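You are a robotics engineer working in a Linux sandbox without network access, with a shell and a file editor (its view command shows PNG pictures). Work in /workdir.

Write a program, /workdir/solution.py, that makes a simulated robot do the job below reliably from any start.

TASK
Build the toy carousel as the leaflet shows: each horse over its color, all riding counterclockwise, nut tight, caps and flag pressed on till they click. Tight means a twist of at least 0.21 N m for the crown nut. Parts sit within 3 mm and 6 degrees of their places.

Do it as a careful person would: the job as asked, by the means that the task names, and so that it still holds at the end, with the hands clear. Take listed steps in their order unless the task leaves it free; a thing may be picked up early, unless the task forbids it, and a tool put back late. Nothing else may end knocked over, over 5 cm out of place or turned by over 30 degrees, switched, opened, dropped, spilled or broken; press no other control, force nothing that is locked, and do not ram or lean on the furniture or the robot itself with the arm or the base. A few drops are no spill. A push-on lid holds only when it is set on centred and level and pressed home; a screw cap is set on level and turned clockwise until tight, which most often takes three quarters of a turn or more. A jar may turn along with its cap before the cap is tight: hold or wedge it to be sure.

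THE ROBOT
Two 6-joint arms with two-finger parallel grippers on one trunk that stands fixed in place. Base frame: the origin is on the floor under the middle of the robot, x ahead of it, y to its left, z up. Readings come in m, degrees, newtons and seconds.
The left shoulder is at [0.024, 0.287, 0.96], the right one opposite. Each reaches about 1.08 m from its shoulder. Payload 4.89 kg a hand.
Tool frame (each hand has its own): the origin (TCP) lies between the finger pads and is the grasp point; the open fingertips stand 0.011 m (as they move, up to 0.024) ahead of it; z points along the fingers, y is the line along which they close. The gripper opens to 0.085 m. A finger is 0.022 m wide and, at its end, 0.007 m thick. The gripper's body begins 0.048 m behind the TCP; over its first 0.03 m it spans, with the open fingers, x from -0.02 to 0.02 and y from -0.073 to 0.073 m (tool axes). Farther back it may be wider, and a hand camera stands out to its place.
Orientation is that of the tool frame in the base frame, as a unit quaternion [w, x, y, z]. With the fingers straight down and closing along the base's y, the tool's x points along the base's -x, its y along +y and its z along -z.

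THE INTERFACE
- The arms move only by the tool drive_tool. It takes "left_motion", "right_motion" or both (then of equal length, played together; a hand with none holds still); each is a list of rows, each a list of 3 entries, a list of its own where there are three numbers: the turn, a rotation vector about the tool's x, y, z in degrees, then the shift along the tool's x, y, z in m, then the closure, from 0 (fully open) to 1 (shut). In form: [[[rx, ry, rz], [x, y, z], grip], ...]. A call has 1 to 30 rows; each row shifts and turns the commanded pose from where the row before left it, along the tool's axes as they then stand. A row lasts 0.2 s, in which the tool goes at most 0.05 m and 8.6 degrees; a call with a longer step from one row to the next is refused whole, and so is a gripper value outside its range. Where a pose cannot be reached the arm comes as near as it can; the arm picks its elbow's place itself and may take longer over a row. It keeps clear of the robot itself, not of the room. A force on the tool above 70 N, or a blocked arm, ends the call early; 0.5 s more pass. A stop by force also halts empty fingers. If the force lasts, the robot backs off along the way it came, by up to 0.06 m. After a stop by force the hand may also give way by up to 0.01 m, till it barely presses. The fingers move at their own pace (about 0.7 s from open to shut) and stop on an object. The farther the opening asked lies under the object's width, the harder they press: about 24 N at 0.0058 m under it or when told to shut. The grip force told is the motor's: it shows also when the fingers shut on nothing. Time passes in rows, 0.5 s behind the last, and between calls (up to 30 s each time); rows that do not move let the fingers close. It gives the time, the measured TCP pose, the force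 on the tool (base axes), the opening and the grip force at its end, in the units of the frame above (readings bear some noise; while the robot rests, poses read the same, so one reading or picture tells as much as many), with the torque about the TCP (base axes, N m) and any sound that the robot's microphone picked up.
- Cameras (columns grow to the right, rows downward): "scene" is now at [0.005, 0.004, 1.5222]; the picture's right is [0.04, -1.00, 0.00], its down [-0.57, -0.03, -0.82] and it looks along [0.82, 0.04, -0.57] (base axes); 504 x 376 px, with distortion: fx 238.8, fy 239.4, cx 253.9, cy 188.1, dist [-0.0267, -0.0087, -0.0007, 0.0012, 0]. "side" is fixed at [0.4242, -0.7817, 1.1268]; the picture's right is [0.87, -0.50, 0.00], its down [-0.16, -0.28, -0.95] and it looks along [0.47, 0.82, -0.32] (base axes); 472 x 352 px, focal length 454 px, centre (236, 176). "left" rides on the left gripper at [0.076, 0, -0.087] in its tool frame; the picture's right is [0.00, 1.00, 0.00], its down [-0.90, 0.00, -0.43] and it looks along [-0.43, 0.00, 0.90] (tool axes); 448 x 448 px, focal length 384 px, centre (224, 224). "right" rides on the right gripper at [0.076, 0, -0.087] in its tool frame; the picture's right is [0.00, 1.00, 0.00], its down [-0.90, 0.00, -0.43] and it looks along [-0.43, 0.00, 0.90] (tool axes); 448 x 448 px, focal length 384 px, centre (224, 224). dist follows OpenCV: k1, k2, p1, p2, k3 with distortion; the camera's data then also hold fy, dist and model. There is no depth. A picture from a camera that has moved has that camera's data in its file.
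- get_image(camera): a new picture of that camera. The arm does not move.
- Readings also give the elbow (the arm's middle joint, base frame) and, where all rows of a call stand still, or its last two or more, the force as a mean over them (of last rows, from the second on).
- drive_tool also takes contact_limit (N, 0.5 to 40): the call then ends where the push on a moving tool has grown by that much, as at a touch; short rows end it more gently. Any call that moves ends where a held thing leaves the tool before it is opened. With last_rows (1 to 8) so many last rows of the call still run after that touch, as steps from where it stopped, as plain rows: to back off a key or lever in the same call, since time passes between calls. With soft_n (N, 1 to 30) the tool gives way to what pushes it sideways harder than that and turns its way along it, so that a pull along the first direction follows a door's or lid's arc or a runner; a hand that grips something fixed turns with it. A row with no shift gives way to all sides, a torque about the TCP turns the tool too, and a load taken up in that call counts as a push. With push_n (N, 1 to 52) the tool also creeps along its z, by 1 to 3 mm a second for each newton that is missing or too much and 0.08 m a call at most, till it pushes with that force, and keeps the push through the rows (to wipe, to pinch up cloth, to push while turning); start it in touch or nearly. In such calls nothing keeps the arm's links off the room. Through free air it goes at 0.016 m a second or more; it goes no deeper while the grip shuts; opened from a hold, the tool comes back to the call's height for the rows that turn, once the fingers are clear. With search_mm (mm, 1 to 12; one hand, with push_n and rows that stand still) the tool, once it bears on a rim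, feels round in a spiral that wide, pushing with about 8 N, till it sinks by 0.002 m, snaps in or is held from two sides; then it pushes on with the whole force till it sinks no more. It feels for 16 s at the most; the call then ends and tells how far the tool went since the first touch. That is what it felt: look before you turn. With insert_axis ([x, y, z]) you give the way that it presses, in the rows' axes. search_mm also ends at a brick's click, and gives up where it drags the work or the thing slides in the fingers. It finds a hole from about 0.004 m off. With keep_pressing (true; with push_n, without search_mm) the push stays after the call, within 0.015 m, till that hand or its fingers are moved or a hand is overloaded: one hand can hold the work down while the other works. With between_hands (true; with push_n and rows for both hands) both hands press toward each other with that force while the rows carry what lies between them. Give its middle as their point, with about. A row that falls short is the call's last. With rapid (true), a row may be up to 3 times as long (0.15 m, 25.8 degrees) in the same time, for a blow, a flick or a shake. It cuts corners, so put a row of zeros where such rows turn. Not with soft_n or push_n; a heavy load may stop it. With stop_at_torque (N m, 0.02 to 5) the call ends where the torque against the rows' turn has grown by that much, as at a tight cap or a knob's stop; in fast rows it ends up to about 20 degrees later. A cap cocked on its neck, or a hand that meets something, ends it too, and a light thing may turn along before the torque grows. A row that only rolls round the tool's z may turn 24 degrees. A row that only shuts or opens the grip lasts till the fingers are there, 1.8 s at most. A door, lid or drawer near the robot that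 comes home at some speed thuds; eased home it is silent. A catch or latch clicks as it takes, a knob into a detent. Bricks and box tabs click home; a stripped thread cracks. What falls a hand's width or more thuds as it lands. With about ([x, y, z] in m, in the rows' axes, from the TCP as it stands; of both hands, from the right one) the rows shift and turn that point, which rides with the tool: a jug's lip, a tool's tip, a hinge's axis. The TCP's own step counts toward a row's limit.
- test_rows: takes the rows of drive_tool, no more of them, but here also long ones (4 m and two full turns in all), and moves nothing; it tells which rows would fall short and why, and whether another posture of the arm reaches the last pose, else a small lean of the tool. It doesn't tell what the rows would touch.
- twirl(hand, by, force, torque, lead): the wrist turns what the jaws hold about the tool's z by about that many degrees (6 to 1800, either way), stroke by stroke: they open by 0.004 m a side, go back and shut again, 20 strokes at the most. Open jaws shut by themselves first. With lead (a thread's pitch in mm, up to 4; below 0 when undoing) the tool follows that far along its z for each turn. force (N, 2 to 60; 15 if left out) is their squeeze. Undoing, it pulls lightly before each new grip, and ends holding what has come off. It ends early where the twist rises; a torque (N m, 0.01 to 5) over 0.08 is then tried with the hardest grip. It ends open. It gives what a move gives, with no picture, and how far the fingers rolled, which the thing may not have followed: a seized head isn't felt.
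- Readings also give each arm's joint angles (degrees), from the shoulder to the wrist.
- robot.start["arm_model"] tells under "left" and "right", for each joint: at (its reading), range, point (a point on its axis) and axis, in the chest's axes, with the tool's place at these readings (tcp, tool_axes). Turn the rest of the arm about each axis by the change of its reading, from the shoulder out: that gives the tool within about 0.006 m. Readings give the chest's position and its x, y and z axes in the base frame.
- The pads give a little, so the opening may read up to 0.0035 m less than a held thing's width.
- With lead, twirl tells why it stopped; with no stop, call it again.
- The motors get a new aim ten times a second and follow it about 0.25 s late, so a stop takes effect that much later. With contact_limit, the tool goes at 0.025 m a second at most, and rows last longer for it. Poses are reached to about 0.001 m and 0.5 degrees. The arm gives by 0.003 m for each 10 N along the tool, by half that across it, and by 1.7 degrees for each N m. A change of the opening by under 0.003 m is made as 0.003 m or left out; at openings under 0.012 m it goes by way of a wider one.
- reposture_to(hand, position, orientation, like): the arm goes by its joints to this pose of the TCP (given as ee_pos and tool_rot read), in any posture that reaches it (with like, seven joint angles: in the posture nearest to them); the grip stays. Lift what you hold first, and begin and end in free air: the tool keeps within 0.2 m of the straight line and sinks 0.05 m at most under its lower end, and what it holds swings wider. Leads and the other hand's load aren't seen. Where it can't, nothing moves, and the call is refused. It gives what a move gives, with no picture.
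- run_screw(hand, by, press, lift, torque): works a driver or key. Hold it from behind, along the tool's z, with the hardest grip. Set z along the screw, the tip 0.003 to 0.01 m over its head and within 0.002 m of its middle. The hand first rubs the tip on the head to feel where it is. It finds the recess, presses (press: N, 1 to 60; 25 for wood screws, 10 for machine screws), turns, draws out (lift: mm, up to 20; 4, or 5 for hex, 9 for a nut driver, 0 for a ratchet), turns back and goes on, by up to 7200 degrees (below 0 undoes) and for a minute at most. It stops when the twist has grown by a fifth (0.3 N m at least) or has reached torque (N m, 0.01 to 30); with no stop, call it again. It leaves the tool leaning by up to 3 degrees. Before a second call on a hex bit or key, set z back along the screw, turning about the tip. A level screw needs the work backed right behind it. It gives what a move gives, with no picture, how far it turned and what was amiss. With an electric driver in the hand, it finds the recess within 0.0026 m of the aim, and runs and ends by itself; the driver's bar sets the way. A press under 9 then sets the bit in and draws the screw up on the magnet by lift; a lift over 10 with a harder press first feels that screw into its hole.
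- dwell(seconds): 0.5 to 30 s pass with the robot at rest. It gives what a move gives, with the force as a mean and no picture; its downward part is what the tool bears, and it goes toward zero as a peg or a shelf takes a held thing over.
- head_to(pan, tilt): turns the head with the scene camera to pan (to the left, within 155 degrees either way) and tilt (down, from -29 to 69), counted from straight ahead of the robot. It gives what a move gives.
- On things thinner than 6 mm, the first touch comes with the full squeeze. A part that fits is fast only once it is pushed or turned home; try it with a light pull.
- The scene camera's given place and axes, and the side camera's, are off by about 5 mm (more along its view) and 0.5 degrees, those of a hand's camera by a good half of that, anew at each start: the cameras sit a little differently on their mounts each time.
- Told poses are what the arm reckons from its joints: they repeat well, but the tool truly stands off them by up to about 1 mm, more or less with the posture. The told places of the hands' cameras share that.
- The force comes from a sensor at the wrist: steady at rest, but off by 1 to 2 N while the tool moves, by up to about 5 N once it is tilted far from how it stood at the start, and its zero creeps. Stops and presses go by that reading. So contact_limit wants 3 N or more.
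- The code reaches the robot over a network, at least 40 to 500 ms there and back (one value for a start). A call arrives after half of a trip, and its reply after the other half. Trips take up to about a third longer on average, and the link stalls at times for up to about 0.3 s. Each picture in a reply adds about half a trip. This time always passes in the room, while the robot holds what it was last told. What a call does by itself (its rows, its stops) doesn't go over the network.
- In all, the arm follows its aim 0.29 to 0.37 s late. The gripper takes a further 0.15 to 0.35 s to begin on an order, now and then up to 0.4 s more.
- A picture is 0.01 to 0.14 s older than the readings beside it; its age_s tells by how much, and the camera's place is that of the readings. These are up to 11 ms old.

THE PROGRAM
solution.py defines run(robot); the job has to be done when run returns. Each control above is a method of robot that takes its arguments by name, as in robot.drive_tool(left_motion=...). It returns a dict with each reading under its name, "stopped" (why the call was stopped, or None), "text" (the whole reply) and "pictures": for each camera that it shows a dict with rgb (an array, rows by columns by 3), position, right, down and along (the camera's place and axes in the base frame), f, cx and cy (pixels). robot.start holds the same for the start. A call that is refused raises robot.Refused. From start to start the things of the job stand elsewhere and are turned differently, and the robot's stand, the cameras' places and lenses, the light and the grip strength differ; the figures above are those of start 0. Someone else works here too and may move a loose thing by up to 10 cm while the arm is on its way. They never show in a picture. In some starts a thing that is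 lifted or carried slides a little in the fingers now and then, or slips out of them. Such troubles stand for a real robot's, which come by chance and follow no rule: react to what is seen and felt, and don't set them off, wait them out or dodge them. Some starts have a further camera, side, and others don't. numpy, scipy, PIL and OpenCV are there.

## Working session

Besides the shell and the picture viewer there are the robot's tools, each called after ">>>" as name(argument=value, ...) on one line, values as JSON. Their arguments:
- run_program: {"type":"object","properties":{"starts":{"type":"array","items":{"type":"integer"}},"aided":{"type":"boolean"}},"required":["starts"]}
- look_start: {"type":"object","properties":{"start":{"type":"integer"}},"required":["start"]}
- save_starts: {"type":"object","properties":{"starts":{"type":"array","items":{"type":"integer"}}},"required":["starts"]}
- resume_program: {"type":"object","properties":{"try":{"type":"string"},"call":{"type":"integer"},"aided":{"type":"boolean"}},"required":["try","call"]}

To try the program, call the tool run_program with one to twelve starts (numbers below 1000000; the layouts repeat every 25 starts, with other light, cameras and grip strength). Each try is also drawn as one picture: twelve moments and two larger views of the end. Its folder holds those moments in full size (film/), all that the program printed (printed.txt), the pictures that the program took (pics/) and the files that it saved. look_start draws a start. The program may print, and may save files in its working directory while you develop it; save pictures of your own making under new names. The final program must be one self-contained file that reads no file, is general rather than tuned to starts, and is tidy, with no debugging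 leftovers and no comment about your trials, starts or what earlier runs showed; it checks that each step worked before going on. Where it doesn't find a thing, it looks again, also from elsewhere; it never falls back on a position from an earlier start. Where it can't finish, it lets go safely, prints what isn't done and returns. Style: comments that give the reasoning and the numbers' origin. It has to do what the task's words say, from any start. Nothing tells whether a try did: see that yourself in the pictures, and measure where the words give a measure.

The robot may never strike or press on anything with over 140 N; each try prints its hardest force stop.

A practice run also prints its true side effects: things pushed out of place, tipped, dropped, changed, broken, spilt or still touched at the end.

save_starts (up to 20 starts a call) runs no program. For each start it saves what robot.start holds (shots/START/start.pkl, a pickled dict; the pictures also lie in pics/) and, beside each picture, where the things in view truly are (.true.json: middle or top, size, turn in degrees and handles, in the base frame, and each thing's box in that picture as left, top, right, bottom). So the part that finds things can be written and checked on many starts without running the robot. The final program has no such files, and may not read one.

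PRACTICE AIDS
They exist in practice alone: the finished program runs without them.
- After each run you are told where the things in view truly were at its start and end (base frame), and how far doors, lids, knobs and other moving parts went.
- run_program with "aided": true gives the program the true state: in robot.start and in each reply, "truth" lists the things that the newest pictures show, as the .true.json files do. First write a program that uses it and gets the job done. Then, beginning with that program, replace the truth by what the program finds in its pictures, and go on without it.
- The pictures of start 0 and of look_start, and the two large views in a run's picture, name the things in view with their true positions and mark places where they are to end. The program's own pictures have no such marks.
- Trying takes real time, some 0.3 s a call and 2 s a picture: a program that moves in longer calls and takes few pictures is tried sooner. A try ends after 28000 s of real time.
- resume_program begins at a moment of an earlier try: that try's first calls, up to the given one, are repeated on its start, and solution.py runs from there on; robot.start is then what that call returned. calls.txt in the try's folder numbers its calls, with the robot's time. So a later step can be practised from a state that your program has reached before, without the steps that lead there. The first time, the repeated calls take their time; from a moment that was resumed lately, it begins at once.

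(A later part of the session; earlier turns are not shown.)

```bash
cd /workdir; cat src/c_arm.py; cat tmp/mock.py; cat dev/hook.py; cat f.sh dev.sh build.sh
```

```text
# ---------------------------------------------------------------------------------------
# The arms.
# ---------------------------------------------------------------------------------------

WIDE_OPEN = 85 * MM
ROW_SHIFT, ROW_TURN = 0.045, 8.0    # a little under what one row of drive_tool may do
CAMERA_PLACE, CAMERA_AXIS = np.array([76, 0, -87]) * MM, np.array([-0.43, 0, 0.903])
GIVE = np.array([0.15, 0.15, 0.3]) * MM     # for each newton, along the tool's axes


def fingertip(opening):
    """How far the tips stand ahead of the TCP: the pads swing on links 57.2 mm long, and
    the tips go from 11 mm (open) to 24 mm (shut)."""
    return np.sqrt((57.2 * MM) ** 2 - (opening / 2 - 4.7 * MM) ** 2) - 33 * MM + max(
        0.0, opening - 34 * MM) * 0.02 - 0.2 * MM


def hand_balls(opening):
    """Balls that cover fingers, links, body and camera (tool frame; measured in pictures
    that one hand took of the other). The pads are 22 x 37.5 x 7.5 mm."""
    h, t = opening / 2 / MM, fingertip(opening) / MM
    heel, knuckle = (h + 20, t - 49), (52 + min(h, 20) * 0.35, -62 - h * 0.6)
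    finger = np.vstack(
        [chain((x, h + 3.75, t - 3.75), (x, h + 3.75, t - 34), 3.75, 5) for x in (-7.5, 0, 7.5)]
        + [chain((0, h + 7, t - 13), (0, h + 7, t - 33), 7, 3)]
        + [chain((x, h + 12, t - 40), (x, *heel), 7.5, 2) for x in (-6, 6)]
        + [chain((x, *heel), (x, *knuckle), 8, 4)[1:] for x in (-6, 6)]
        + [chain((x, h + 8, t - 44), (x, 12.7, -77), 6.5, 5) for x in (-13, 13)]
        + [[(0, 10, -66, 18), (0, 24, -82, 21)]])
    body = [chain((0, 0, -110), (0, 0, -260), 40, 6),
            [(-38, 0, -102, 23), (81, 0, -100, 21), (55, 0, -114, 16)]]
    return np.vstack([finger, finger * (1, -1, 1, 1), *body]) * MM


def finger_shape(opening):
    """What the fingers hide from their own camera, a little oversize except at the pads."""
    h, t = opening / 2 / MM, fingertip(opening) / MM
    solids = []
    for s in (-1, 1):
        solids.append(box((-11, 11), sorted((s * h, s * (h + 9))), (t - 39, t + 0.5), 'finger'))
        for x, inner, outer, front, back in (
                (9, h + 5, h + 16, t - 5, t - 36), (14, h + 4, h + 30, t - 33, t - 60),
                (21, h + 0.5, h + 16, t - 36, t - 60), (15, h + 4, h / 2 + 48, t - 47, t - 80),
                (21, min(h, 6), 76, -48, -70)):
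            solids.append(box((-x, x), sorted((s * inner, s * outer)), (back, front), 'finger'))
    return Shape(solids)


class Arm:
    """One arm: its kinematics, and its motions as lists of tool poses."""

    def __init__(self, robot, name):
        self.robot, self.name, self.reading = robot, name, robot.start
        self.side = 1 if name == 'right' else -1
        model = robot.start['arm_model'][name]
        joint, axis = np.array(model['point']), np.array(model['axis'])
        self.base = joint[0] + robot.start['chest position']
        self.limits = np.delete(model['range'], 2, axis=0)
        link = np.diff(np.vstack([joint, model['tcp']]), axis=0)
        self.upper, self.fore = norm(np.cross(link[2:4], axis[1]))
        self.offset = abs((joint[5] - joint[0]) @ axis[1])
        self.wrist = abs(link[5] @ axis[5])
        self.hand = norm(np.cross(link[5] + link[6], axis[5]))
        self.aim = self.measured()    # rows count from the commanded pose, so it is kept here
        self.opening = min(self.read('gripper_width'), WIDE_OPEN)
        self.load = None              # the part in the fingers,
        self.grasp = None             # its pose in the tool frame,
        self.taken = None             # that pose as it was when the fingers shut,
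        self.width = None             # and the opening that it keeps them at
        self.origin = None            # where that part was taken, and from what
        self.idle_force = np.zeros(3)     # what the wrist read when the hand was last free
        self.clicks = 0
        self.eye = Eye()

    def read(self, what):
        return np.array(self.reading[f'{self.name}_{what}'])

    def measured(self):
        turn = Rotation.from_quat(np.roll(self.read('tool_rot'), -1))
        return pose(turn.as_rotvec(degrees=True), self.read('ee_pos'))

    def height(self, T):
        """How far the held part is above the pose T."""
        return (self.measured() @ self.grasp)[2, 3] - T[2, 3]

    def joints(self, T):
        """The six joint angles for tool poses, elbow up; the elbow's is nan out of reach."""
        x, z = T[..., :3, 0], T[..., :3, 2]
        wrist = T[..., :3, 3] - self.hand * z - self.base
        with np.errstate(invalid='ignore'):
            swing = (np.arctan2(wrist[..., 1], wrist[..., 0])
                     - self.side * np.arcsin(self.offset / norm(wrist[..., :2])))
            ahead = np.stack([np.cos(swing), np.sin(swing), 0 * swing], -1)
            across = np.cross(UP, ahead)
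            link = unit(np.cross(z, across))
            end = wrist - self.wrist * link
            u, v = (end * ahead).sum(-1), end[..., 2]
            elbow = np.arccos((u * u + v * v - self.upper ** 2 - self.fore ** 2)
                              / (2 * self.upper * self.fore))
        shoulder = np.arctan2(u, v) - np.arctan2(self.fore * np.sin(elbow),
                                                 self.upper + self.fore * np.cos(elbow))
        nod = shoulder + elbow + np.arctan2(link[..., 2], (link * ahead).sum(-1))
        sway = np.pi / 2 - self.side * np.arcsin(np.clip((z * across).sum(-1), -1, 1))
        roll = np.arctan2((np.cross(x, link) * z).sum(-1), -(link * x).sum(-1))
        return np.degrees(np.stack(
            [self.side * swing, shoulder, elbow, nod, sway, self.side * roll], -1))

    def posture(self, joints):
        """The tool poses for joint angles, and the middles of balls along the outer arm."""
        swing, shoulder, elbow, nod, sway, roll = np.moveaxis(np.radians(joints), -1, 0)[..., None]
        ahead = np.cos(swing) * (1, 0, 0) + np.sin(swing) * (0, self.side, 0)
        across = np.cross(UP, ahead)
        fore = np.sin(shoulder + elbow) * ahead + np.cos(shoulder + elbow) * UP
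        end = self.base + self.upper * (np.sin(shoulder) * ahead + np.cos(shoulder) * UP)
        end = end + self.fore * fore
        link = np.cos(nod - shoulder - elbow) * ahead + np.sin(nod - shoulder - elbow) * UP
        z = np.sin(sway) * np.cross(across, link) + self.side * np.cos(sway) * across
        x = -np.cos(roll) * link - self.side * np.sin(roll) * np.cross(z, link)
        knee = end + self.side * self.offset * across
        wrist = knee + self.wrist * link
        T = pose(place=wrist + self.hand * z)
        T[..., :3, :3] = np.stack([x, np.cross(z, x), z], -1)
        return T, np.stack([end - 0.16 * fore, end - 0.08 * fore, end, (end + knee) / 2, knee,
                            (knee + wrist) / 2, wrist], -2)

    def reaches(self, joints):
        """Within the ranges, the elbow not straight, the wrist away from its singular pose."""
        inside = (joints > self.limits[:, 0] + 4) & (joints < self.limits[:, 1] - 4)
        return inside.all(-1) & (joints[..., 2] > 9) & (abs(joints[..., 4] - 90) < 65)

    def listen(self, reply):
        sounds = ' '.join(line for line in reply['text'].split('\n') if 'heard' in line)
        self.clicks += 'snap' in sounds or 'click' in sounds
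        return reply

    def note(self, reading):
        self.reading = self.listen(reading)
        return reading['stopped']

    def holds(self):
        return (self.read('gripper_width') > self.width - 4 * MM
                and 'left the tool' not in (self.reading['stopped'] or ''))

    def play(self, poses=(), rest=2, touch=None):
        """Drive through the poses, then rest: the arm follows about 0.35 s late. With touch
        (N) it stops at a contact of that force, and tells whether it did."""
        closure = float(np.clip(1 - self.opening / WIDE_OPEN, 0, 1))
        poses = [self.aim, *poses]
        poses = np.array(poses + [poses[-1]] * rest)
        steps = inv(poses[:-1]) @ poses[1:]
        rows = [[turn.tolist(), step[:3, 3].tolist(), closure]
                for turn, step in zip(turn_of(steps), steps)]
        for chunk in np.array_split(np.arange(len(rows)), -(-len(rows) // 30)):
            stop = self.note(self.robot.drive_tool(
                **{self.name + '_motion': [rows[i] for i in chunk]},
                **({'contact_limit': touch} if touch else {})))
            self.aim = poses[chunk[-1] + 1]
            if self.load and not self.holds():
                stop = f'the {self.load.name} slipped out of the fingers'
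            elif stop and 'as much as was asked' in stop:
                # The commanded pose stays on its line, as far along as the tool got.
                ahead = self.read('ee_pos') - poses[:, :3, 3]
                row, way = norm(ahead).argmin(), unit(ahead[0] - ahead[-1])
                self.aim = moved(poses[row], way * (ahead[row] @ way))
                return True
            if stop or 'out of reach' in self.reading['text']:
                self.aim = self.measured()
                raise Trouble(stop or 'a pose was out of reach')
        return False

    def feel_for_hole(self):
        """The robot's own spiral search, straight down; the grip stays shut."""
        self.note(self.robot.drive_tool(
            **{self.name + '_motion': [[[0, 0, 0], [0, 0, 0], 1]] * 3},
            push_n=10, search_mm=5, insert_axis=(-self.aim[2, :3]).tolist()))
        self.aim = self.measured()
        if not self.holds():
            raise Trouble(f'the {self.load.name} slipped out of the fingers')

    def nudge(self, by, step=ROW_SHIFT, touch=None):
        return self.play(self.line(moved(self.aim, by), step), touch=touch)

    def line(self, goal, step=ROW_SHIFT, start=None):
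        """Poses on the straight way to goal."""
        start = self.aim if start is None else start
        turn, way = turn_of(inv(start) @ goal), goal[:3, 3] - start[:3, 3]
        count = int(max(norm(way) / step, norm(turn) / ROW_TURN)) + 1
        s = np.arange(1, count + 1)[:, None] / count
        return list(moved(start @ pose(s * turn), s * way))

    def sweep(self, first, last):
        """Joint angles on the straight way between two postures, a row apart. Going by the
        joints keeps the way within reach and never winds the wrist past its stops."""
        T = self.posture(np.linspace(first, last, 21))[0]
        steps = inv(T[:-1]) @ T[1:]
        pace = max(norm(steps[:, :3, 3]).max() / ROW_SHIFT, norm(turn_of(steps)).max() / ROW_TURN)
        return np.linspace(first, last, int(20 * pace) + 2)[1:]

    def through(self, postures, start):
        """Poses that lead from start through the postures."""
        poses = [start]
        for joints in postures:
            poses += self.line(self.posture(joints)[0], start=poses[-1])
        return poses[1:]

    def set_opening(self, opening):
        """A row that only moves the fingers lasts till they are there."""
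        self.opening = opening
        self.play(rest=1)
"""planning-only mock: python mock.py mode first last   (mode: plain | moved | drop:<kind>)"""
import sys,io,contextlib
from dat import *
class Refused(Exception): pass
class Fake:
    Refused=Refused
    def __init__(s,n):
        s.start=lay.robot(n).start; s.r={k:v for k,v in s.start.items() if k!='pictures'}; s.r.update(text='',stopped=None); s.T={h:Arm(s,h).aim for h in('left','right')}; s.block=0; s.t=0
    def drive_tool(s,**k):
        for h in s.T:
            for t,p,g in k.get(h+'_motion',[]):
                assert norm(np.array(t))<8.6 and norm(np.array(p))<0.05,(t,p)
                s.T[h]=s.T[h]@pose(t,p); s.t+=0.2; s.r[h+'_gripper_width']=max(s.block,0.085*(1-g))
            s.r[h+'_ee_pos']=s.T[h][:3,3]; s.r[h+'_tool_rot']=np.roll(Rotation.from_matrix(s.T[h][:3,:3]).as_quat(),1)
        s.t+=0.9; return dict(s.r)
    def dwell(s,seconds): return s.r
    def twirl(s,**k): return dict(s.r,stopped='torque asked for')
def free(w,p,T,gap=0.012):
    P=w.posts(p); q=p.posts(T)
    return (norm(q[:,None,:2]-P[:,:2])-q[:,None,3]-P[:,3]).min()>gap and 0.57<T[0,3]<1.05 and abs(T[1,3])<0.5
def trial(n,mode,seed=0,verbose=False):
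    rng=np.random.default_rng(n*100+seed); r=Fake(n); j=Job(r); w=j.world; lo=j.lookout; log=[]
    src=lay.layout(globals(),n); w.bare[(w.cells[...,0]>0.56)&(w.cells[...,0]<1.05)&(abs(w.cells[...,1])<0.55)]=True
    hs=[p for p in src if p.kind=='horse']; rng.shuffle(hs)
    for p in w.parts:
        c=[q for q in (hs if p.kind=='horse' else src) if q.kind==p.kind]
        if c: p.pose=c[0].pose; p.lost=False; (hs if p.kind=='horse' else src).remove(c[0])
    for p,hole in zip(w.kind('pole'),RACK_HOLES): p.pose,p.on,p.lost=w.rack.pose@hole,w.rack,False
    def scatter(p,rests,around=None,reach=0.12):
        for _ in range(2000):
            xy=rng.uniform((0.58,-0.4),(1.0,0.4)) if around is None else around+rng.uniform(-reach,reach,2)
            T=set_down(p.shape,spin(rng.uniform(0,360))@rests[rng.integers(len(rests))],np.r_[xy,w.table])
            if free(w,p,T,0.025 if around is None else 0.004): p.pose=T; p.lost=False; return
    for p in w.parts:
        if p.pose is None: scatter(p,RESTS[p.kind][:5 if p.kind=='flag' else 1])
    if mode=='moved':
        for _ in range(500):
            a=rng.uniform(0,6.3); T=moved(w.deck.pose,np.r_[np.cos(a),np.sin(a),0]*rng.uniform(0.06,0.1))
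            if free(w,w.deck,T,0.005) and T[0,3]<0.9: w.deck.pose=T; break
    lo.survey=lambda:None
    def look(arm,*c):
        if arm.load: w.relocate(arm.load,arm.aim@arm.grasp)
        return types.SimpleNamespace(tool=arm.aim,fits={})
    lo.look=look; lo.rod_top=lambda v:put(w.deck.pose,ROD_END.height*UP[None])[0]
    def find(p):
        if p.kind=='pole': p.pose=set_down(p.shape,pose(LYING),np.r_[p.pose[:2,3],w.table])
        p.lost=p.fallen=False
    lo.find=find
    def lower(arm,seat,entry,tool): arm.play(arm.line(seat@inv(arm.grasp))); return True
    j.lower=lower
    def push(arm,p,most,travel):
        if most>30 or mode=='press' and 0: r.r['text']='heard snap'; arm.note(r.r); r.r['text']=''; p.fast=True
    j.push=push
    on=Arm.nudge
    for a in w.arms: a.nudge=(lambda a:lambda by,step=ROW_SHIFT,touch=None:on(a,by,step) or bool(touch))(a)
    orf=j.reach_for
    def reach_for(m):
        r.block=0; orf(m); r.block=m.width
        log.append('%s%s:%s%.0f'%(m.part.kind[:3],'~'*m.is_relay,m.arm.name[0],m.cost))
    j.reach_for=reach_for
    ot=j.tighten
    def tighten(nut): ot(nut); nut.fast=True; nut.pose=w.set_on(nut)
    j.tighten=tighten
    oi=j.insert; state=dict(k=rng.integers(len(w.kind(mode[5:]))) if mode.startswith('drop') else -1)
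    def insert(arm,to):
        p=arm.load
        if mode=='drop:'+p.kind:
            state['k']-=1
            if state['k']==-1:
                arm.load=None; s=rng.uniform(); scatter(p,RESTS[p.kind],(1-s)*arm.origin[0][:2,3]+s*to[:2,3]); p.disc=None
                arm.play(arm.through(w.climb(arm,arm.aim,0.12)[1:],arm.aim))
                log.append('DROP(%.2f,%.2f,l%.0f,h%.0f)'%(*p.pose[:2,3],lean(p.pose),bearing(p.pose[:2,2 if 45<lean(p.pose)<135 else 0]))); raise Trouble('dropped')
        oi(arm,to)
    j.insert=insert
    d0=w.deck.pose[:2,3].copy(); out=io.StringIO(); t=time.process_time(); ok=True
    with contextlib.redirect_stdout(out):
        try: j.build()
        except Trouble as e: ok=False
        j.finish()
    tr=[l for l in dict.fromkeys(out.getvalue().split('\n')) if l.startswith('Trouble') and 'dropped' not in l]
    odd=[l for l in log if '~' in l or 'DROP' in l or 'dec' in l or int(l.split(':')[1][1:])>9]
    if verbose or not ok or tr or mode!='plain' and 0: print(n,seed,'OK ' if ok else 'FAIL','deck',d0,'->',w.deck.pose[:2,3]-d0,'t%.0f cpu%.0f'%(r.t,time.process_time()-t),' '.join(odd),tr,flush=True)
    return ok,j
if __name__=='__main__':
    mode=sys.argv[1]; res=[trial(n%25,mode,n//25,len(sys.argv)>4)[0] for n in range(int(sys.argv[2]),int(sys.argv[3]))]; print(mode,sum(res),'of',len(res))


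# ---- DEV HOOK (not part of the final program) ----
import pickle, time as _time, copy as _copy
_print = print
np.set_printoptions(precision=1, suppress=True, linewidth=200)
_log = open('dev.txt', 'w'); _states = open('states.pkl', 'wb'); _G = dict(n=0, t=0, truth=None)
def LOG(*a): _print('%6.1f' % _G['t'], *a, file=_log, flush=True)
def _wrap(cls, name, before=None, after=None):
    f = getattr(cls, name)
    def g(self, *a, **k):
        if before: before(self, *a, **k)
        t = _time.process_time(); r = f(self, *a, **k)
        if after: after(self, r, _time.process_time() - t, *a, **k)
        return r
    setattr(cls, name, g)
def _nm(p): return p.name + ('@' + p.disc if p.disc and p.kind != 'horse' else '')
def _true(p):
    c = [a for a in _G['truth'] or [] if p.kind in a['name'] and (p.kind not in ('horse', 'pole') or a['name'] == {'horse': 'carousel horse', 'pole': 'horse pole'}[p.kind])]
    if not c or p.pose is None: return ''
    a = min(c, key=lambda a: norm(np.array(a['centre']) - p.middle()))
    return ' E%s t%s' % ((p.middle() - a['centre']) / MM, a['tilt']) + (' y%.0f' % wrap(bearing(p.pose[:2, 0]) - a['yaw']) if p.kind in ('horse', 'deck') else '')
class _Robot:
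    def __init__(s, r): s.r = r; s.start = r.start; s.Refused = r.Refused; s.calls = 0
    def __getattr__(s, name):
        def call(**k):
            r = getattr(s.r, name)(**k); s.calls += 1
            _G['t'] = r.get('time_s', _G['t'])
            if name == 'get_image': _G['truth'] = r.get('truth'); _G['pic'] = r['pictures'][k['camera']]
            extra = [l for l in r['text'].split('\n') if not l.startswith(('left_', 'right_', 'time_s', 'chest', 'head pan')) and 'joints allow' not in l and 'as much as was asked' not in l and l.strip()]
            if name != 'get_image' and extra: LOG('   |', s.calls, name, ' / '.join(extra)[:400])
            return r
        return call
def _snap(self, view, dt, arm):
    _G['n'] += 1; w = self.world; p = dict(_G['pic']); p['png'] = cv2.imencode('.png', p.pop('rgb')[:, :, ::-1])[1]
    pickle.dump(dict(n=_G['n'], t=_G['t'], arm=arm.name, pic=p, truth=_G['truth'], eye=dict(arm.eye.__dict__), width=float(arm.read('gripper_width')), table=w.table,
                     load=arm.load and w.parts.index(arm.load), grasp=arm.grasp, parts=[dict(pose=q.pose, lost=q.lost, fallen=q.fallen, on=q.on and w.parts.index(q.on), disc=q.disc, fast=q.fast) for q in w.parts]), _states); _states.flush()
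_wrap(Lookout, 'snap', after=_snap)
def _look0(self, arm, *c): _G['before'] = {p: p.pose for p in self.world.parts}; _G['grasp'] = arm.grasp
def _look(self, view, dt, arm, *c):
    out = []
    for p, f in view.fits.items():
        d = (p.middle() - put(_G['before'][p], p.shape.middle[None])[0]) / MM if p is not arm.load else (arm.grasp[:3, 3] - _G['grasp'][:3, 3]) / MM
        out.append('%s%s s%.2f h%.2f n%d d%s l%.1f%s%s' % ('*' if p is arm.load else '', _nm(p), f.support, f.share, f.count, d, lean(p.pose), _true(p), ' LOST' if p.lost else ''))
    LOG('  look#%d' % _G['n'], arm.name[0], 'c%d' % self.robot.calls, '%.1fs' % dt, ' ; '.join(out))
_wrap(Lookout, 'look', _look0, _look)
_wrap(Lookout, 'found', after=lambda s, r, dt, p, T: LOG('  found#%d' % _G['n'], _nm(p), T[:3, 3] / MM, 'lean %.0f' % lean(T), _true(p)))
_wrap(Lookout, 'adjust', after=lambda s, r, dt, arm: LOG('adjust', arm.name, turn_of(arm.eye.error), arm.eye.error[:3, 3] / MM, s.world.deck.pose[:3, 3] / MM, _true(s.world.deck)))
_wrap(Lookout, 'find', lambda s, p: LOG('FIND', _nm(p)))
_wrap(Lookout, 'rod_top', after=lambda s, r, dt, v: LOG('    rod', (r - put(s.world.deck.pose, ROD_END.height * UP[None])[0]) / MM) if v and s.world.canopy.on and _G.get('rod') != _G['n'] and not _G.update(rod=_G['n']) else 0)
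_wrap(Job, 'choose', after=lambda s, r, dt, k, l: LOG('PLAN', r[0].part.name, r[1], r[0].arm.name, 'cost %.1f' % r[0].cost, 'relay' * r[0].is_relay, 'tilt %.0f/%.0f' % (180 - lean(r[0].part.pose @ inv(r[0].grasp)), 180 - lean(r[0].to @ inv(r[0].grasp))), '%.1fs' % dt))
_wrap(Job, 'put_down', lambda s, a, to: LOG('  PUT DOWN', a.load.name, to[:3, 3] / MM)); _wrap(Job, 'true_up', after=lambda s, r, dt, k: LOG('TRUE UP', r)); _wrap(Job, 'pick', after=lambda s, r, dt, m: LOG('  picked w%.1f' % (m.arm.width / MM)))
for _n in ('press', 'tighten'): _wrap(Job, _n, lambda s, p, n=_n: LOG(n.upper(), _nm(p)))
def _lower0(s, arm, seat, entry, tool): _G['low'] = (seat, entry, arm)
_wrap(Job, 'lower', _lower0, lambda s, r, *a: _G.update(low=None))
def _play(arm, r, dt, poses=(), rest=2, touch=None):
    if _G.get('low') and touch:
        seat, entry, _ = _G['low']; T = arm.measured() @ arm.grasp
        LOG('    down%d' % touch, 'touch' if r else 'free', 'h %.1f' % ((T[2, 3] - seat[2, 3]) / MM), 'xy-entry', (T[:2, 3] - entry[:2, 3]) / MM, 'xy-seat', (T[:2, 3] - seat[:2, 3]) / MM, 'F', arm.read('wrist_force'))
    elif _G.get('low') and len(poses) == 16 and not touch:
        seat, entry, _ = _G['low']; T = arm.measured() @ arm.grasp; LOG('    wiggle h %.1f' % ((T[2, 3] - seat[2, 3]) / MM), 'F', arm.read('wrist_force'))
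    elif rest == 3 or (touch and r): LOG('    push' if rest == 3 else '    touch', 'z %.1f' % (arm.measured()[2, 3] / MM), 'F', arm.read('wrist_force'))
_wrap(Arm, 'play', after=_play)
_wrap(Arm, 'feel_for_hole', after=lambda a, r, dt: LOG('    search h %.1f' % (a.height(_G['low'][0]) / MM)))
def print(*a, **k):
    _print(*a, **k)
    if 'file' not in k: LOG('PRINT', *a)
_run = run
def run(robot):
    _G['robot'] = r = _Robot(robot); _run(r); LOG('END cpu %.0f' % _time.process_time())
    for c in ('scene', 'side'):
        try: t = robot.get_image(camera=c).get('truth'); pickle.dump(t, open(f'end_{c}.pkl', 'wb'))
        except Exception: pass
#!/bin/sh
# usage: f.sh run [sed-range] [width]
grep -v "  found" /workdir/runs/$1/dev.txt | sed -n "${2:-1,\$p}" | sed 's/ t[0-9][0-9]*//g; s/  */ /g; s/deck s[^;]*; //; s/; deck s[^;]*$//' | cut -c1-${3:-200}
#!/bin/sh
cd /workdir; ./build.sh src/[a-y]_*.py dev/hook.py "$@"
#!/bin/sh
# usage: build.sh files... -> solution.py
cd /workdir; cat "$@" > solution.py; python -m pyflakes solution.py 2>/dev/null; python -c "import ast;ast.parse(open('solution.py').read())"; wc -l solution.py
```

```bash
cd /workdir; cat src/f_look.py
```

```text
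# ---------------------------------------------------------------------------------------
# Keeping track: every picture is checked against all that should show in it.
# ---------------------------------------------------------------------------------------

# Tool poses (x, y to the arm's own side, height over the table, heading, tilt) from which a
# hand's camera takes in its half of all that the arms can reach.
LOOKOUTS = ((0.66, 0.14, 0.32, 0, 0), (0.66, 0.44, 0.32, 0, 0), (0.83, 0.42, 0.31, 10, 8),
            (0.82, 0.15, 0.31, -10, 8))
# Headings and tilts that see the deck from all sides, for finding the camera's error.
AROUND = ((-80, 0), (-45, 25), (0, 35), (45, 25), (80, 0), (0, 0))
# No loose part stands taller than 0.115 m.
UNKNOWN_GROUND = np.array([0.8, 0, 0.115, 0.8])


class Lookout:
    def __init__(self, robot, world):
        self.robot, self.world = robot, world

    def others(self, *without):
        return [(p.shape, p.pose) for p in self.world.parts
                if not (p.lost or p in without or p.on and p.on.lost)]

    def anchor(self):
        """The part by which the carousel is seen from above."""
        return self.world.canopy if self.world.canopy.on else self.world.deck

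    def snap(self, arm):
        picture = arm.listen(self.robot.get_image(camera=arm.name))['pictures'][arm.name]
        arm.idle_force = arm.read('wrist_force')
        view = View(picture, arm.eye, arm.read('gripper_width'))
        arm.eye.note(arm.measured(), view.told)
        if arm.eye.table_colour is None:
            arm.eye.learn_table(view.rgb)
        arm.aim = moved(arm.aim, view.tool[:3, 3] - arm.aim[:3, 3])
        cells = self.world.cells
        pixels = view.project(np.dstack([cells, np.full(cells.shape[:2], self.world.table)]))
        is_table = view.sample(view.odds[..., :1], pixels)[..., 0] > 0.6
        self.world.bare |= view.inside(pixels) & is_table
        return view

    def set_level(self, arm):
        """The arms' heights differ by a millimetre or two; all go by the one at work."""
        world = self.world
        for part in world.parts:
            if part.pose is not None:
                part.pose = moved(part.pose, (arm.eye.table_height - world.table) * UP)
        world.table = arm.eye.table_height

    def look(self, arm, *closely):
        """Take a picture and bring all poses up to date. The anchor and the parts named are
        measured; for other loose things it is enough that they are still there."""
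        self.set_level(arm)
        view, anchor = self.snap(arm), self.anchor()
        view.fits = {}
        if arm.load:
            self.measure_grasp(view, arm)
        loose = [p for p in self.world.parts if p.on is None and p is not self.world.deck]
        for part in dict.fromkeys([anchor, *closely, *loose]):
            if not (part.lost or part is arm.load or part.on and part.on.lost) and view.shows(part):
                self.track(view, part, part is anchor or part in closely)
        for part in self.world.parts:
            if part.lost and not part.fallen:
                self.spot(part, [view])
        return view

    def refit(self, view, part, T, reach=16):
        """The part's fit near T, with the play that it has where it is. One picture tells
        little along its line of sight, so heights are taken from what the part rests on."""
        world, others, pivot = self.world, self.others(part), None
        if part is self.anchor():
            # This height is left a little free, so that the errors of arm and camera are
            # the same for the carousel as for the part in the hand.
            T = moved(T, (world.table - world.deck.pose[2, 3]) * UP)
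            free = slack(part, T, 3, 0.8)
        elif part.on is world.rack:
            free, pivot = freedom((1.3, 1.3, 0), (0.5, 0.5, 0)), T[:3, 3]
        elif part.on is world.deck:
            seat = world.deck.pose @ seat_of(part.kind, part.disc)
            T = moved(stood_up(T), np.r_[seat[:2, 3] - T[:2, 3], 0])
            free = slack(part, T, 0.7, 1.5 * (part.kind == 'nut'))
            if part.disc:
                # A pole leans by up to 3 degrees in its hole, with all that is on it.
                free = freedom((1.5, 1.5, 8 * has_heading(part, T)), (0.4, 0.4, 0))
                pivot = (world.deck.pose @ SEATS[part.disc])[:3, 3] + 20 * MM * UP
        else:
            free = slack(part, T, 4, 0)
        # A horse on its pole can swing all the way round.
        swings = part.kind == 'horse' and part.on is world.deck
        fits = []
        for turn in sorted(range(-150, 181, 30), key=abs) if swings else [0]:
            fits.append(Fit([view], part.shape, T @ spin(turn), others, free, reach, pivot))
            if fits[-1].support > 0.6 or fits[0].share < 0.4:
                break
        return max(fits, key=lambda fit: fit.agreement)

    def track(self, view, part, closely):
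        world = self.world
        if not closely:
            outline = Outline(view, part.shape, part.pose, self.others(part), 4)
            if outline.share < 0.6 or outline.support(part.pose)[0] > 0.45:
                return
        fit = view.fits[part] = self.refit(view, part, part.pose, 16 if closely else 10)
        if part is self.anchor():
            if fit.support > (0.5 if fit.count > 50 else 0.85) and fit.count > 20:
                world.relocate(world.deck, fit.pose @ inv(part.pose) @ world.deck.pose)
            elif fit.support < 0.5 and fit.count > 50:
                part.lost = True
        elif fit.support > 0.55 and fit.share > 0.3:
            world.relocate(part, fit.pose)
        elif fit.support < 0.35 and fit.share > 0.5 and fit.count > 20:
            part.lost = part.on is not world.deck

    def measure_grasp(self, view, arm):
        """Where the held part truly is: as it was taken, or else slid down and turned about
        the closing line. A held pole mirrors what lies under it, so it is placed by feel."""
        part, closing = arm.load, view.tool[:3, 1]
        axes = np.transpose([np.cross(closing, UP), closing, UP])
        others, fits = self.others(part), []
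        for slid in (0, 4, 11) if part.kind != 'pole' else ():
            free = freedom((0.5, 5 if slid else 1.5, 0.7), (0.7, 0.5, 3 if slid else 0.5), axes)
            fits.append(Fit([view], part.shape, moved(view.tool @ arm.taken, -slid * MM * UP),
                            others, free, 16, view.tool[:3, 3]))
            if fits[-1].support > 0.65 and fits[-1].strain < 3.5:
                break
        best = max(fits, key=lambda fit: fit.agreement - fit.strain ** 2 / 200, default=None)
        if best:
            view.fits[part] = best
        if best and best.support > 0.5:
            arm.grasp = inv(view.tool) @ best.pose
        self.world.relocate(part, view.tool @ arm.grasp)

    def rod_top(self, view):
        """The rod's tip. The canopy has some play on the rod, so where it stands in for the
        deck the tip is measured on its own."""
        T = self.world.deck.pose
        if view and self.world.canopy.on:
            fit = Fit([view], ROD_END, T, self.others(self.world.deck),
                      freedom((0, 0, 0), (0.7, 0.7, 0.4)), 6)
            T = fit.pose if fit.support > 0.6 and fit.count > 20 else T
        return put(T, ROD_END.height * UP[None])[0]

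    def spot(self, part, views):
        """Search pictures for a part that stands or lies as it did before, but elsewhere."""
        world = self.world
        if part.kind == 'pole' and (part.pose is None or lean(part.pose) < 20):
            return False
        carousel = part is world.canopy and part.on
        level = world.table + (STEPS['canopy'][0] * MM if carousel else 0)
        rests = RESTS[part.kind][:5 if part.kind == 'flag' else 1]
        if part.pose is not None and lean(part.pose) > 20:
            rests = [part.pose]
        for view in views:
            fit = search([view], part, self.others(part), level, rests,
                         15 if part is world.deck and part.pose is None else 0)
            if fit:
                self.found(part, fit.pose)
                return True
        return False

    def found(self, part, T):
        world = self.world
        if part is world.rack and part.pose is None:
            for pole, hole in zip(world.kind('pole'), RACK_HOLES):
                pole.pose, pole.on, pole.lost = T @ hole, part, False
        if part.pose is None:
            part.pose = T
        elif part is world.rack and T[:3, 0] @ part.pose[:3, 0] < 0:
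            world.relocate(part, T @ spin(180))     # its two ends look alike
        elif part is world.canopy and part.on:
            world.relocate(world.deck, moved(world.deck.pose, T[:3, 3] - part.pose[:3, 3]))
        else:
            world.relocate(part, T)
        part.lost = part.fallen = False

    def visit(self, arm, target, distance, heading=0.0, tilt=0.0):
        """Bring the arm's camera to bear on a point, if it can get there."""
        T = self.world.viewpoint(arm, target, distance, heading, tilt)
        if T is not None:
            self.world.go(arm, T, WIDE_OPEN)
        return T is not None

    def tour(self, arm):
        """Goes through the arm's lookouts, yielding at each."""
        for x, y, z, heading, tilt in LOOKOUTS:
            place = (x, -arm.side * y, self.world.table + z)
            self.world.go(arm, tool_at(place, -arm.side * heading, tilt), WIDE_OPEN)
            yield

    def survey(self):
        """Each hand finds its camera's error on the deck, then the parts on its side."""
        world = self.world
        world.caution = [UNKNOWN_GROUND + (0, 0, world.table, 0)]
        for arm in world.arms[::-1]:
            self.adjust(arm)
            views = [self.snap(arm) for _ in self.tour(arm)]
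            for part in world.parts:
                if part.lost:
                    self.spot(part, views)
        self.find_lost('rack', *STEPS)
        world.caution = []

    def adjust(self, arm):
        """Calibrates a camera. The views keep wide of the rod and must all agree, as the deck
        may be moved meanwhile."""
        world, deck = self.world, self.world.deck
        for _ in range(4):
            deck.lost = True
            if not any(self.spot(deck, [self.snap(arm)]) for _ in self.tour(arm)):
                continue
            world.caution[1:], views = [deck.posts() + (0, 0, 0, STRAYS)], []
            for heading, tilt in AROUND:
                if self.visit(arm, deck.pose[:3, 3] + DECK_TOP * UP, 0.29, heading, tilt):
                    views.append(self.snap(arm))
                    if Fit(views[-1:], DECK, deck.pose, [], slack(deck, deck.pose, 6, 6),
                           16).support < 0.55:
                        break
            else:
                T, support = calibrate(arm.eye, views, deck.pose)
                if support > 0.65:
                    arm.eye.table_height = T[2, 3]
                    self.set_level(arm)
                    deck.pose = T
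                    return
            arm.eye.error = shift()
        raise Trouble('the deck was not found')

    def find_lost(self, *kinds):
        """Find the carousel, what has fallen, and the parts of the kinds named. Other lost
        things are given a wide berth till they turn up."""
        for part in sorted(self.world.parts, key=lambda part: not part.fallen):
            if part.lost and (part.fallen or part is self.anchor() or part.kind in kinds):
                self.world.caution = [UNKNOWN_GROUND + (0, 0, self.world.table, 0)]
                try:
                    self.find(part)
                finally:
                    self.world.caution = []

    def show(self, point, distance, heading, tilt):
        """The arm that was brought to look at a point; None if neither can."""
        for arm in sorted(self.world.arms, key=lambda arm: norm(point - arm.base)):
            if self.visit(arm, point, distance, heading, tilt):
                return arm
        return None

    def find(self, part):
        """Look for a part round where it was, from several sides, then all over the table."""
        def sights():
            if part.pose is not None:
                near = np.r_[part.middle()[:2], self.world.table + 0.03]
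                for heading, tilt in ((0, -10), (70, 0), (-70, 0), (0, 20)):
                    yield self.show(near, 0.33, heading, tilt)
            for arm in self.world.arms:
                yield from (arm for _ in self.tour(arm))

        for arm in filter(None, sights()):
            view = self.look(arm)
            if part.lost and (part.fallen or part.kind == 'pole') and not self.is_seated(part, view):
                self.examine(part, view)
            if not part.lost:
                return
        raise Trouble(f'the {part.name} was not found')

    def is_seated(self, part, view):
        """A part that slipped when it was on its pin already has slid down to its seat."""
        deck = self.world.deck
        if part.kind not in STEPS or norm(part.pose[:2, 3] - deck.pose[:2, 3]) > 0.1:
            return False
        part.on = deck
        fit = self.refit(view, part, self.world.set_on(part))
        if fit.support > 0.6 and fit.share > 0.4:
            part.pose, part.lost, part.fallen, deck.lost = fit.pose, False, False, False
        else:
            part.on = None
        return not part.lost

    def examine(self, part, view):
        """A fallen part may lie in any way, on the table or on the deck. One picture often
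        can't tell how, so a likely patch of its colour is looked at from three sides."""
        world, others, rests = self.world, self.others(part), RESTS[part.kind]
        for blob in stray_blobs(view, part, others, world.table)[:4]:
            level = world.table + DECK_TOP
            if norm(view.on_level(blob, level + 0.01)[:2] - world.deck.pose[:2, 3]) > 0.1:
                level = world.table
            hints = [Fit([view], part.shape, T, others, slack(part, T, 6, 6), 10)
                     for T in guesses(view, part, others, blob, level, rests)]
            hints = [fit for fit in hints if fit.support > 0.4 and fit.ground > 0.4]
            if not hints:
                continue
            heart = put(max(hints, key=lambda fit: fit.agreement).pose, part.shape.heart[None])[0]
            arms = (self.show(heart, 0.2 + part.shape.radius, heading, tilt)
                    for heading, tilt in ((0, 0), (65, 15), (-65, 15)))
            views = [self.snap(arm) for arm in arms if arm]
            fits = [Fit(views, part.shape, T, others, freedom((8, 8, 8), (4, 4, 4)), 16)
                    for one in views[:2]
                    for T in guesses(one, part, others, one.project(heart), level, rests)]
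            best = max(fits, key=lambda fit: fit.agreement, default=None)
            if best and best.support > 0.55:
                self.found(part, best.pose)
                return
```

```bash
cd /workdir; cat src/d_sight.py
```

```text
# ---------------------------------------------------------------------------------------
# Seeing: the hand cameras' pictures are compared with the parts' shapes.
# ---------------------------------------------------------------------------------------

# Colours are taken as logarithms of their ratio to the table's, which cancels a camera's
# cast. Each has: red less green, blue less green, the spread of that away from grey and
# across, and the least and most brightness. Shine and blur make a colour paler.
PALETTE = {
    'table': (0.00, 0.00, 0.030, 0.030, -1.0, 0.35),
    'white': (0.09, 0.05, 0.040, 0.045, -0.8, 0.60),
    'wood': (0.30, -0.27, 0.080, 0.045, -0.9, 0.30),
    'yellow': (0.30, -0.90, 0.270, 0.120, -1.6, 0.50),
    'red': (0.98, 0.04, 0.270, 0.110, -1.6, 0.35),
    'pink': (0.54, 0.32, 0.140, 0.070, -1.3, 0.50),
    'blue': (-0.35, 0.61, 0.220, 0.090, -1.6, 0.35),
    'green': (-0.62, -0.36, 0.230, 0.080, -1.6, 0.20),
    'dark': (0.22, -0.08, 0.220, 0.180, -4.0, -0.65),
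}
GREY = np.array([0.08, 0.07])
SHOWS_AS = {'': ('table',), 'gold': ('yellow',), 'cream': ('white',), 'brown': ('dark',),
            'finger': ('dark',), 'stripes': ('red', 'white'), **{c: (c,) for c in PALETTE}}


def shows_as(colours):
    """For each of the kit's colours, a row that marks its entries of the palette."""
    names, index = np.unique(colours, return_inverse=True)
    rows = [[c in SHOWS_AS[name] for c in PALETTE] for name in names]
    return np.array(rows, np.float32).reshape(-1, len(PALETTE))[index]


def nudged(T, step, pivot):
    """T turned by step[:3] (degrees) about the pivot, and shifted by step[3:] (mm)."""
    return pose(step[:3], pivot + step[3:] * MM) @ moved(T, -pivot)


def freedom(turn, place, axes=np.eye(3)):
    """How far a pose may be off: turns (degrees) and shifts (mm) along the given axes."""
    return np.kron(np.eye(2), axes) * np.r_[turn, place]


def solve(misses, x, scale, weight):
    """Gauss-Newton steps that make misses(x) (pixels) small. Those far over scale count
    little, and x is in units of its own uncertainty, so zero is its best prior guess."""
    for _ in range(4):
        miss = misses(x)
        slope = np.array([misses(x + step) - miss for step in np.eye(len(x)) * 1e-3]) / 1e-3
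        trust = weight / (1 + (miss / scale) ** 2) / scale ** 2
        x = x - np.linalg.solve(slope * trust @ slope.T + np.eye(len(x)), slope * trust @ miss + x)
    return x


class Eye:
    """A hand's camera: where it is told to sit on the tool, how far it truly is off that,
    and in which colour and at which height it shows the table."""

    def __init__(self):
        self.error, self.table_colour, self.table_height = shift(), None, None
        self.mount, self.count = np.zeros((4, 4)), 0

    def note(self, tool, camera):
        """The tool's readings are noisier than the camera's, so the mount is a mean."""
        self.count += 1
        self.mount += (inv(tool) @ camera - self.mount) / self.count
        self.mount[:3, :3] = Rotation.from_matrix(self.mount[:3, :3]).as_matrix()

    def learn_table(self, rgb):
        """In a picture from over the table, its hue is the commonest among the bright ones."""
        rgb = cv2.GaussianBlur(rgb, (0, 0), 1.5).reshape(-1, 3)
        rgb = rgb[rgb.max(1) > 70]
        hue = np.log((rgb[:, ::2] + 6) / (rgb[:, 1:2] + 6))
        counts, steps, _ = np.histogram2d(*hue.T, bins=100, range=[(-0.5, 0.5)] * 2)
        peak = np.unravel_index(cv2.GaussianBlur(counts, (0, 0), 1).argmax(), counts.shape)
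        self.table_colour = rgb[norm(hue - steps[list(peak)] - 0.005) < 0.03].mean(0)


class View:
    """A picture from a hand's camera."""

    def __init__(self, picture, eye, opening):
        self.eye, self.rgb = eye, np.asarray(picture['rgb'], np.float32)
        self.focal = picture['f']
        self.centre = np.array([picture['cx'], picture['cy']]) - 0.5   # to pixel middles
        self.size = np.array(self.rgb.shape[1::-1])
        axes = np.transpose([picture['right'], picture['down'], picture['along']])
        self.told = pose(Rotation.from_matrix(axes).as_rotvec(degrees=True), picture['position'])
        self.fingers = finger_shape(opening)

    @property
    def camera(self):
        return self.told @ self.eye.error

    @property
    def tool(self):
        return self.told @ inv(self.eye.mount)

    @cached_property
    def odds(self):
        """For each pixel, how likely it is to show each colour of the palette."""
        q = np.log((cv2.GaussianBlur(self.rgb, (0, 0), 0.7) + 6) / (self.eye.table_colour + 6))
        hue, light = q[..., ::2] - q[..., 1:2], q.max(-1)
        odds = []
        for u, v, along, across, least, most in PALETTE.values():
            way, off = unit((u, v) - GREY), hue - (u, v)
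            miss = ((off @ way / along) ** 2 + (off @ (-way[1], way[0]) / across) ** 2
                    + ((light - np.clip(light, least, most)) / 0.08) ** 2)
            odds.append((1 + miss / 8) ** -5 / (along * across) ** 0.5)
        odds = np.stack(odds, -1)
        return (odds / (odds.sum(-1, keepdims=True) + 1e-3)).astype(np.float32)

    def project(self, points, camera=None):
        camera = self.camera if camera is None else camera
        seen = (points - camera[:3, 3]) @ camera[:3, :3]
        return seen[..., :2] / np.maximum(seen[..., 2:], 1e-3) * self.focal + self.centre

    def rays(self, pixels):
        flat = (pixels - self.centre) / self.focal
        return unit(np.concatenate([flat, np.ones_like(flat[..., :1])], -1)) @ self.camera[:3, :3].T

    def on_level(self, pixels, height):
        """Where the pixels' rays come down to that height."""
        rays, start = self.rays(pixels), self.camera[:3, 3]
        return start + rays * (height - start[2]) / np.minimum(rays[..., 2:], -1e-3)

    def inside(self, pixels, margin=0):
        return ((pixels >= margin) & (pixels <= self.size - 1 - margin)).all(-1)

    def sample(self, image, pixels):
        """The image's values at pixels (n x m x 2)."""
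        return np.stack([cv2.remap(np.ascontiguousarray(image[..., k]), pixels.astype(np.float32),
                                   None, cv2.INTER_LINEAR, borderMode=cv2.BORDER_REPLICATE)
                         for k in range(image.shape[-1])], -1)

    def trace(self, pixels, bodies):
        found = trace(self.camera[:3, 3], self.rays(pixels.reshape(-1, 2)), bodies)
        return [values.reshape(pixels.shape[:-1]) for values in found]

    def shows(self, part):
        """Whether some of the part may be in the picture."""
        depth = (part.middle() - self.camera[:3, 3]) @ self.camera[:3, 2]
        return depth > 0.02 and self.inside(self.project(part.middle()),
                                            -part.shape.radius * self.focal / depth)


class Outline:
    """The edges of a shape at the pose T that should show in a view, and where each truly
    lies within reach (pixels) of there."""

    def __init__(self, view, shape, T, others, reach):
        self.view = view
        eye = put(inv(T), view.camera[None, :3, 3])[0]
        spacing = max(3.5 * norm(eye - shape.middle) / view.focal, shape.radius / 35)
        points, ways = map(np.vstack, zip(*[s.edges(eye, spacing) for s in shape.solids]))
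        pixels = view.project(put(T, points))
        normals = unit(view.project(put(T, points + ways * 1e-4)) - pixels)[:, ::-1] * (1, -1)
        # An edge counts if it parts two colours, each 2.5 pixels wide, with nothing before it.
        probes = pixels[:, None] + np.array([-2.5, -0.4, 0.4, 2.5])[:, None] * normals[:, None]
        own, depth = view.trace(probes, [(shape, T)])
        behind, beyond = view.trace(probes, [*others, (view.fingers, view.tool)])
        colour, distance = np.where(depth < beyond, own, behind), norm(points - eye)
        real = ((own[:, 1] != own[:, 2]) & (colour[:, 0] == colour[:, 1])
                & (colour[:, 2] == colour[:, 3]) & (depth[:, 1:3].min(1) > distance - 6 * MM))
        sides = shows_as(colour[:, 1]), shows_as(colour[:, 2])
        real &= (sides[0] * sides[1]).sum(1) == 0
        keep = real & (beyond.min(1) > distance - 3 * MM) & view.inside(pixels, 4)
        self.share = keep.sum() / max(real.sum(), 1)
        self.points, self.normals, self.expected = points[keep], normals[keep], pixels[keep]
        self.found, self.ground = self.expected, 0.0
        self.contrast = self.clear = np.zeros(keep.sum())
        if keep.any():
            self.measure([side[keep] for side in sides], depth[keep, 1:3] < np.inf, reach)

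    def measure(self, sides, own, reach):
        """Along each normal, the place where the one colour gives way to the other; then,
        close by, the steepest change, which blur doesn't shift."""
        steps = np.arange(-2 * int(reach + 4), 2 * int(reach + 4) + 1) / 2
        line = self.expected[:, None] + steps[:, None] * self.normals[:, None]
        odds, rgb = self.view.sample(self.view.odds, line), self.view.sample(self.view.rgb, line)
        # The part's own colour is sure; what lies behind it may be unknown.
        weights = (own + 0.4) / (own + 0.4).sum(1, keepdims=True)
        lead = np.einsum('nsc,nc->ns', odds, sides[0] * weights[:, :1] - sides[1] * weights[:, 1:])
        # A hole shows by being darker than its rim, also in the hand's deep shadow.
        lead += 0.6 * np.log(rgb.max(-1) + 6) * (sides[1] - sides[0])[:, -1:]
        drop = -gaussian_filter1d(lead, 3.0, axis=1, order=1, mode='nearest') * 3.0 * 2.507
        rows = np.arange(len(drop))
        at = np.argmax(drop * (abs(steps) <= reach) * (1 - 0.3 * abs(steps) / reach), axis=1)
        at = np.clip(at, 5, len(steps) - 6)
        change = unit(rgb[rows, at + 5] - rgb[rows, at - 5])
        slope = gaussian_filter1d(np.einsum('nsc,nc->ns', rgb, change), 1.6, axis=1, order=1)
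        peak = np.argmax(slope * (abs(steps - steps[at][:, None]) <= 2), axis=1)
        peak = np.clip(peak, 1, len(steps) - 2)
        a, b, c = (slope[rows, peak + k] for k in (-1, 0, 1))
        offset = steps[peak] + np.clip((a - c) / np.minimum(a - 2 * b + c, -1e-6), -1, 1) / 4
        self.found = self.expected + offset[:, None] * self.normals
        self.contrast = np.minimum(drop[rows, at], 1)
        self.clear = np.clip(self.contrast / 0.25 - 0.6, 0, 1)
        # How much of the table that should lie round the part is there.
        bare = np.r_[odds[sides[0][:, 0] > 0, 0, 0], odds[sides[1][:, 0] > 0, -1, 0]]
        self.ground = (bare.sum() + 2) / (len(bare) + 2)

    def misses(self, T, camera=None):
        pixels = self.view.project(put(T, self.points), camera)
        return ((pixels - self.found) * self.normals).sum(1)

    def weights(self):
        """Neighbouring edge points err alike: together they count as 25 at the most."""
        return self.clear * min(1, 25 / max(self.clear.sum(), 1))

    def support(self, T):
        """The share of the edges that lie where the pose T puts them, and a finer measure,
        of places and colours, to choose between poses by."""
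        miss, count = self.misses(T), max(len(self.points), 12)
        return (np.clip(2.5 - abs(miss), 0, 1) @ self.clear / count,
                1 / (1 + miss ** 2) @ self.contrast / count)


class Fit:
    """A shape's pose, drawn onto its edges in some views, from the guess T and within free."""

    def __init__(self, views, shape, T, others, free, reach=10, pivot=None):
        def misses(x):
            return np.concatenate([o.misses(nudged(T, free @ x, pivot)) for o in outlines])

        pivot = put(T, shape.middle[None])[0] if pivot is None else pivot
        x, self.pose = np.zeros(free.shape[1]), T
        for wide in [r for r in (24, 16, 10, 6, 4, 2.5, 2.5) if r <= reach]:
            outlines = [Outline(view, shape, self.pose, others, wide) for view in views]
            x = solve(misses, x, max(wide / 4, 0.5), np.hstack([o.weights() for o in outlines]))
            self.pose = nudged(T, free @ x, pivot)
        counts = [len(o.points) + 1e-6 for o in outlines]
        self.support, self.agreement, self.ground = np.average(
            [(*o.support(self.pose), o.ground) for o in outlines], axis=0, weights=counts)
        self.share, self.count = max(o.share for o in outlines), sum(counts)
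        self.strain = norm(x)       # how far it went from the guess, in units of free


# The ways in which each kind of part lies still, as turns from upright; the usual one first.
UPRIGHT, LYING, INVERTED = (0, 0, 0), (0, 90, 0), (0, 180, 0)
RESTS = {
    'deck': [pose(UPRIGHT)], 'rack': [pose(UPRIGHT)], 'canopy': [pose(UPRIGHT)],
    'column': [pose(UPRIGHT), pose(LYING)],
    'pole': [pose(LYING)],
    'horse': [pose(UPRIGHT), pose((90, 0, 0)), pose((-90, 0, 0))],
    'cap': [pose(UPRIGHT), pose(LYING), pose(INVERTED)],
    'nut': [pose(UPRIGHT), pose(LYING), pose(INVERTED)],
    'flag': [*(pose(LYING) @ spin(a) for a in (80, -80, 130, -130, 180)), pose(UPRIGHT)],
}


def set_down(shape, T, place):
    """The shape, turned as T is, with its middle over place and its lowest point on it."""
    T = moved(T, -T[:3, 3])
    lowest = put(T, shape.corners)[:, 2].min()
    return moved(T, place - np.r_[put(T, shape.middle[None])[0, :2], lowest])


def has_heading(part, T):
    """Whether turning the part about the vertical makes a difference."""
    return part.kind == 'deck' or not part.shape.is_round or abs(T[2, 2]) < 0.9


def slack(part, T, place=4.0, height=0.0):
    """What is uncertain in the pose T of a part that lies still."""
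    free = freedom((0, 0, 8 * has_heading(part, T)), (place, place, height))
    if part.kind in ('flag', 'pole') and lean(T) > 20:
        free[:3, 0], free[:3, 1] = 20 * T[:3, 2], 2.5 * np.cross(T[:3, 2], UP)
    return free


def stray_blobs(view, part, others, level):
    """The middles of patches in the part's colour that nothing known accounts for and that
    are big enough, largest first."""
    own = shows_as([part.colour])[0]
    mask = (view.odds @ own)[::2, ::2] > 0.55
    pixels = np.argwhere(mask)[:, ::-1] * 2.0
    for off in ((0, 0), (3, 3), (3, -3), (-3, 3), (-3, -3)):
        colour, _ = view.trace(pixels + off, [*others, (view.fingers, view.tool)])
        pixels = pixels[(colour != 'finger') & (shows_as(colour) @ own == 0)]
    mask = np.zeros(mask.shape, np.uint8)
    mask[tuple((pixels.T[::-1] / 2).astype(int))] = 1
    mask = cv2.morphologyEx(mask, cv2.MORPH_OPEN, np.ones((2, 2), np.uint8))
    _, _, stats, middles = cv2.connectedComponentsWithStats(mask)
    middles, area = middles[1:] * 2, stats[1:, 4] * 4
    size = part.shape.radius * view.focal / norm(view.on_level(middles, level) - view.camera[:3, 3])
    fits = (area > 0.04 * size ** 2) & (area < 6 * size ** 2) & (size > 7)
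    return middles[fits][np.argsort(-area[fits])]


def guesses(view, part, others, blob, level, rests):
    """The likeliest poses on that level near a blob. Each way to lie and each heading is
    drawn once and slid over the picture, to where its colours explain the most."""
    shape = part.shape
    distance = norm(view.on_level(blob, level + shape.heart[2]) - view.camera[:3, 3])
    radius = 1.2 * shape.radius * view.focal / distance
    step = max(radius / 22, 1)
    reach = round(radius / step) * step
    wide = grid(blob - 1.6 * reach, blob + 1.6 * reach, step)
    inner = grid(blob - reach, blob + reach, step)
    colour, depth = view.trace(wide, [*others, (view.fingers, view.tool)])
    odds = view.sample(view.odds, wide)
    known = (odds * shows_as(colour.ravel()).reshape(odds.shape)).sum(-1)
    seen = view.inside(wide) & (depth > distance - shape.radius / 2)
    gains = {c: np.float32(seen * (odds @ shows_as([c])[0] - known)) for c in set(shape.colours)}
    for rest in rests:
        found = []
        for heading in range(0, 360, 15) if has_heading(part, rest) else [0]:
            T = set_down(shape, spin(heading) @ rest, np.zeros(3))
            heart = put(T, shape.heart[None])[0]
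            height = level + heart[2]
            T = moved(T, view.on_level(blob, height) - heart)
            drawn, _ = view.trace(inner, [(shape, T)])
            score = sum(cv2.matchTemplate(gain, np.float32(drawn == c), cv2.TM_CCORR)
                        for c, gain in gains.items())
            by = wide[np.unravel_index(score.argmax(), score.shape)] - inner[0, 0]
            T = moved(T, view.on_level(blob + by, height) - view.on_level(blob, height))
            found.append((score.max() / max((drawn != '').sum(), 1), score.max(), T))
        found.sort(key=lambda f: -f[1])
        yield from (T for filled, _, T in found[:2 + 4 // len(rests)] if filled > 0.25)


def search(views, part, others, level, rests, height=0.0):
    """The part's fit, wherever in the first view it lies on that level (give or take height,
    in mm); None if it doesn't show. The deck is big enough to be told by a part of it."""
    support, shown = (0.45, 0.3) if part.kind == 'deck' else (0.55, 0.62)
    for blob in stray_blobs(views[0], part, others, level)[:6]:
        fits = [Fit(views, part.shape, T, others, slack(part, T, 4 + height, height),
                    16 if height else 6)
                for T in guesses(views[0], part, others, blob, level, rests)]
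        fits = [f for f in fits
                if f.support > support and f.support * f.share > shown and f.ground > 0.45]
        if fits:
            return max(fits, key=lambda f: f.agreement)
    return None


def calibrate(eye, views, T):
    """Finds the camera's error on its mount, and the deck's pose (guess: T), that agree with
    views from several sides. Gives that pose and the support in the worst view. The mount
    is said to be off by about 3 mm and 0.3 degrees."""
    def error(x):
        return pose(x[:3] * 0.3, x[3:6] * 3 * MM)

    def deck(x):
        return nudged(T, np.r_[0, 0, x[6] * 5, x[7:] * 10], T[:3, 3])

    def misses(x):
        return np.concatenate([o.misses(deck(x), o.view.told @ error(x)) for o in outlines])

    x = np.r_[turn_of(eye.error) / 0.3, eye.error[:3, 3] / (3 * MM), np.zeros(4)]
    for reach in (16, 10, 6, 4, 2.5, 2.5):
        outlines = [Outline(view, DECK, deck(x), [], reach) for view in views]
        x = solve(misses, x, max(reach / 4, 0.5), np.concatenate([o.weights() for o in outlines]))
        eye.error = error(x)
    return deck(x), min(o.support(deck(x))[0] for o in outlines)
```

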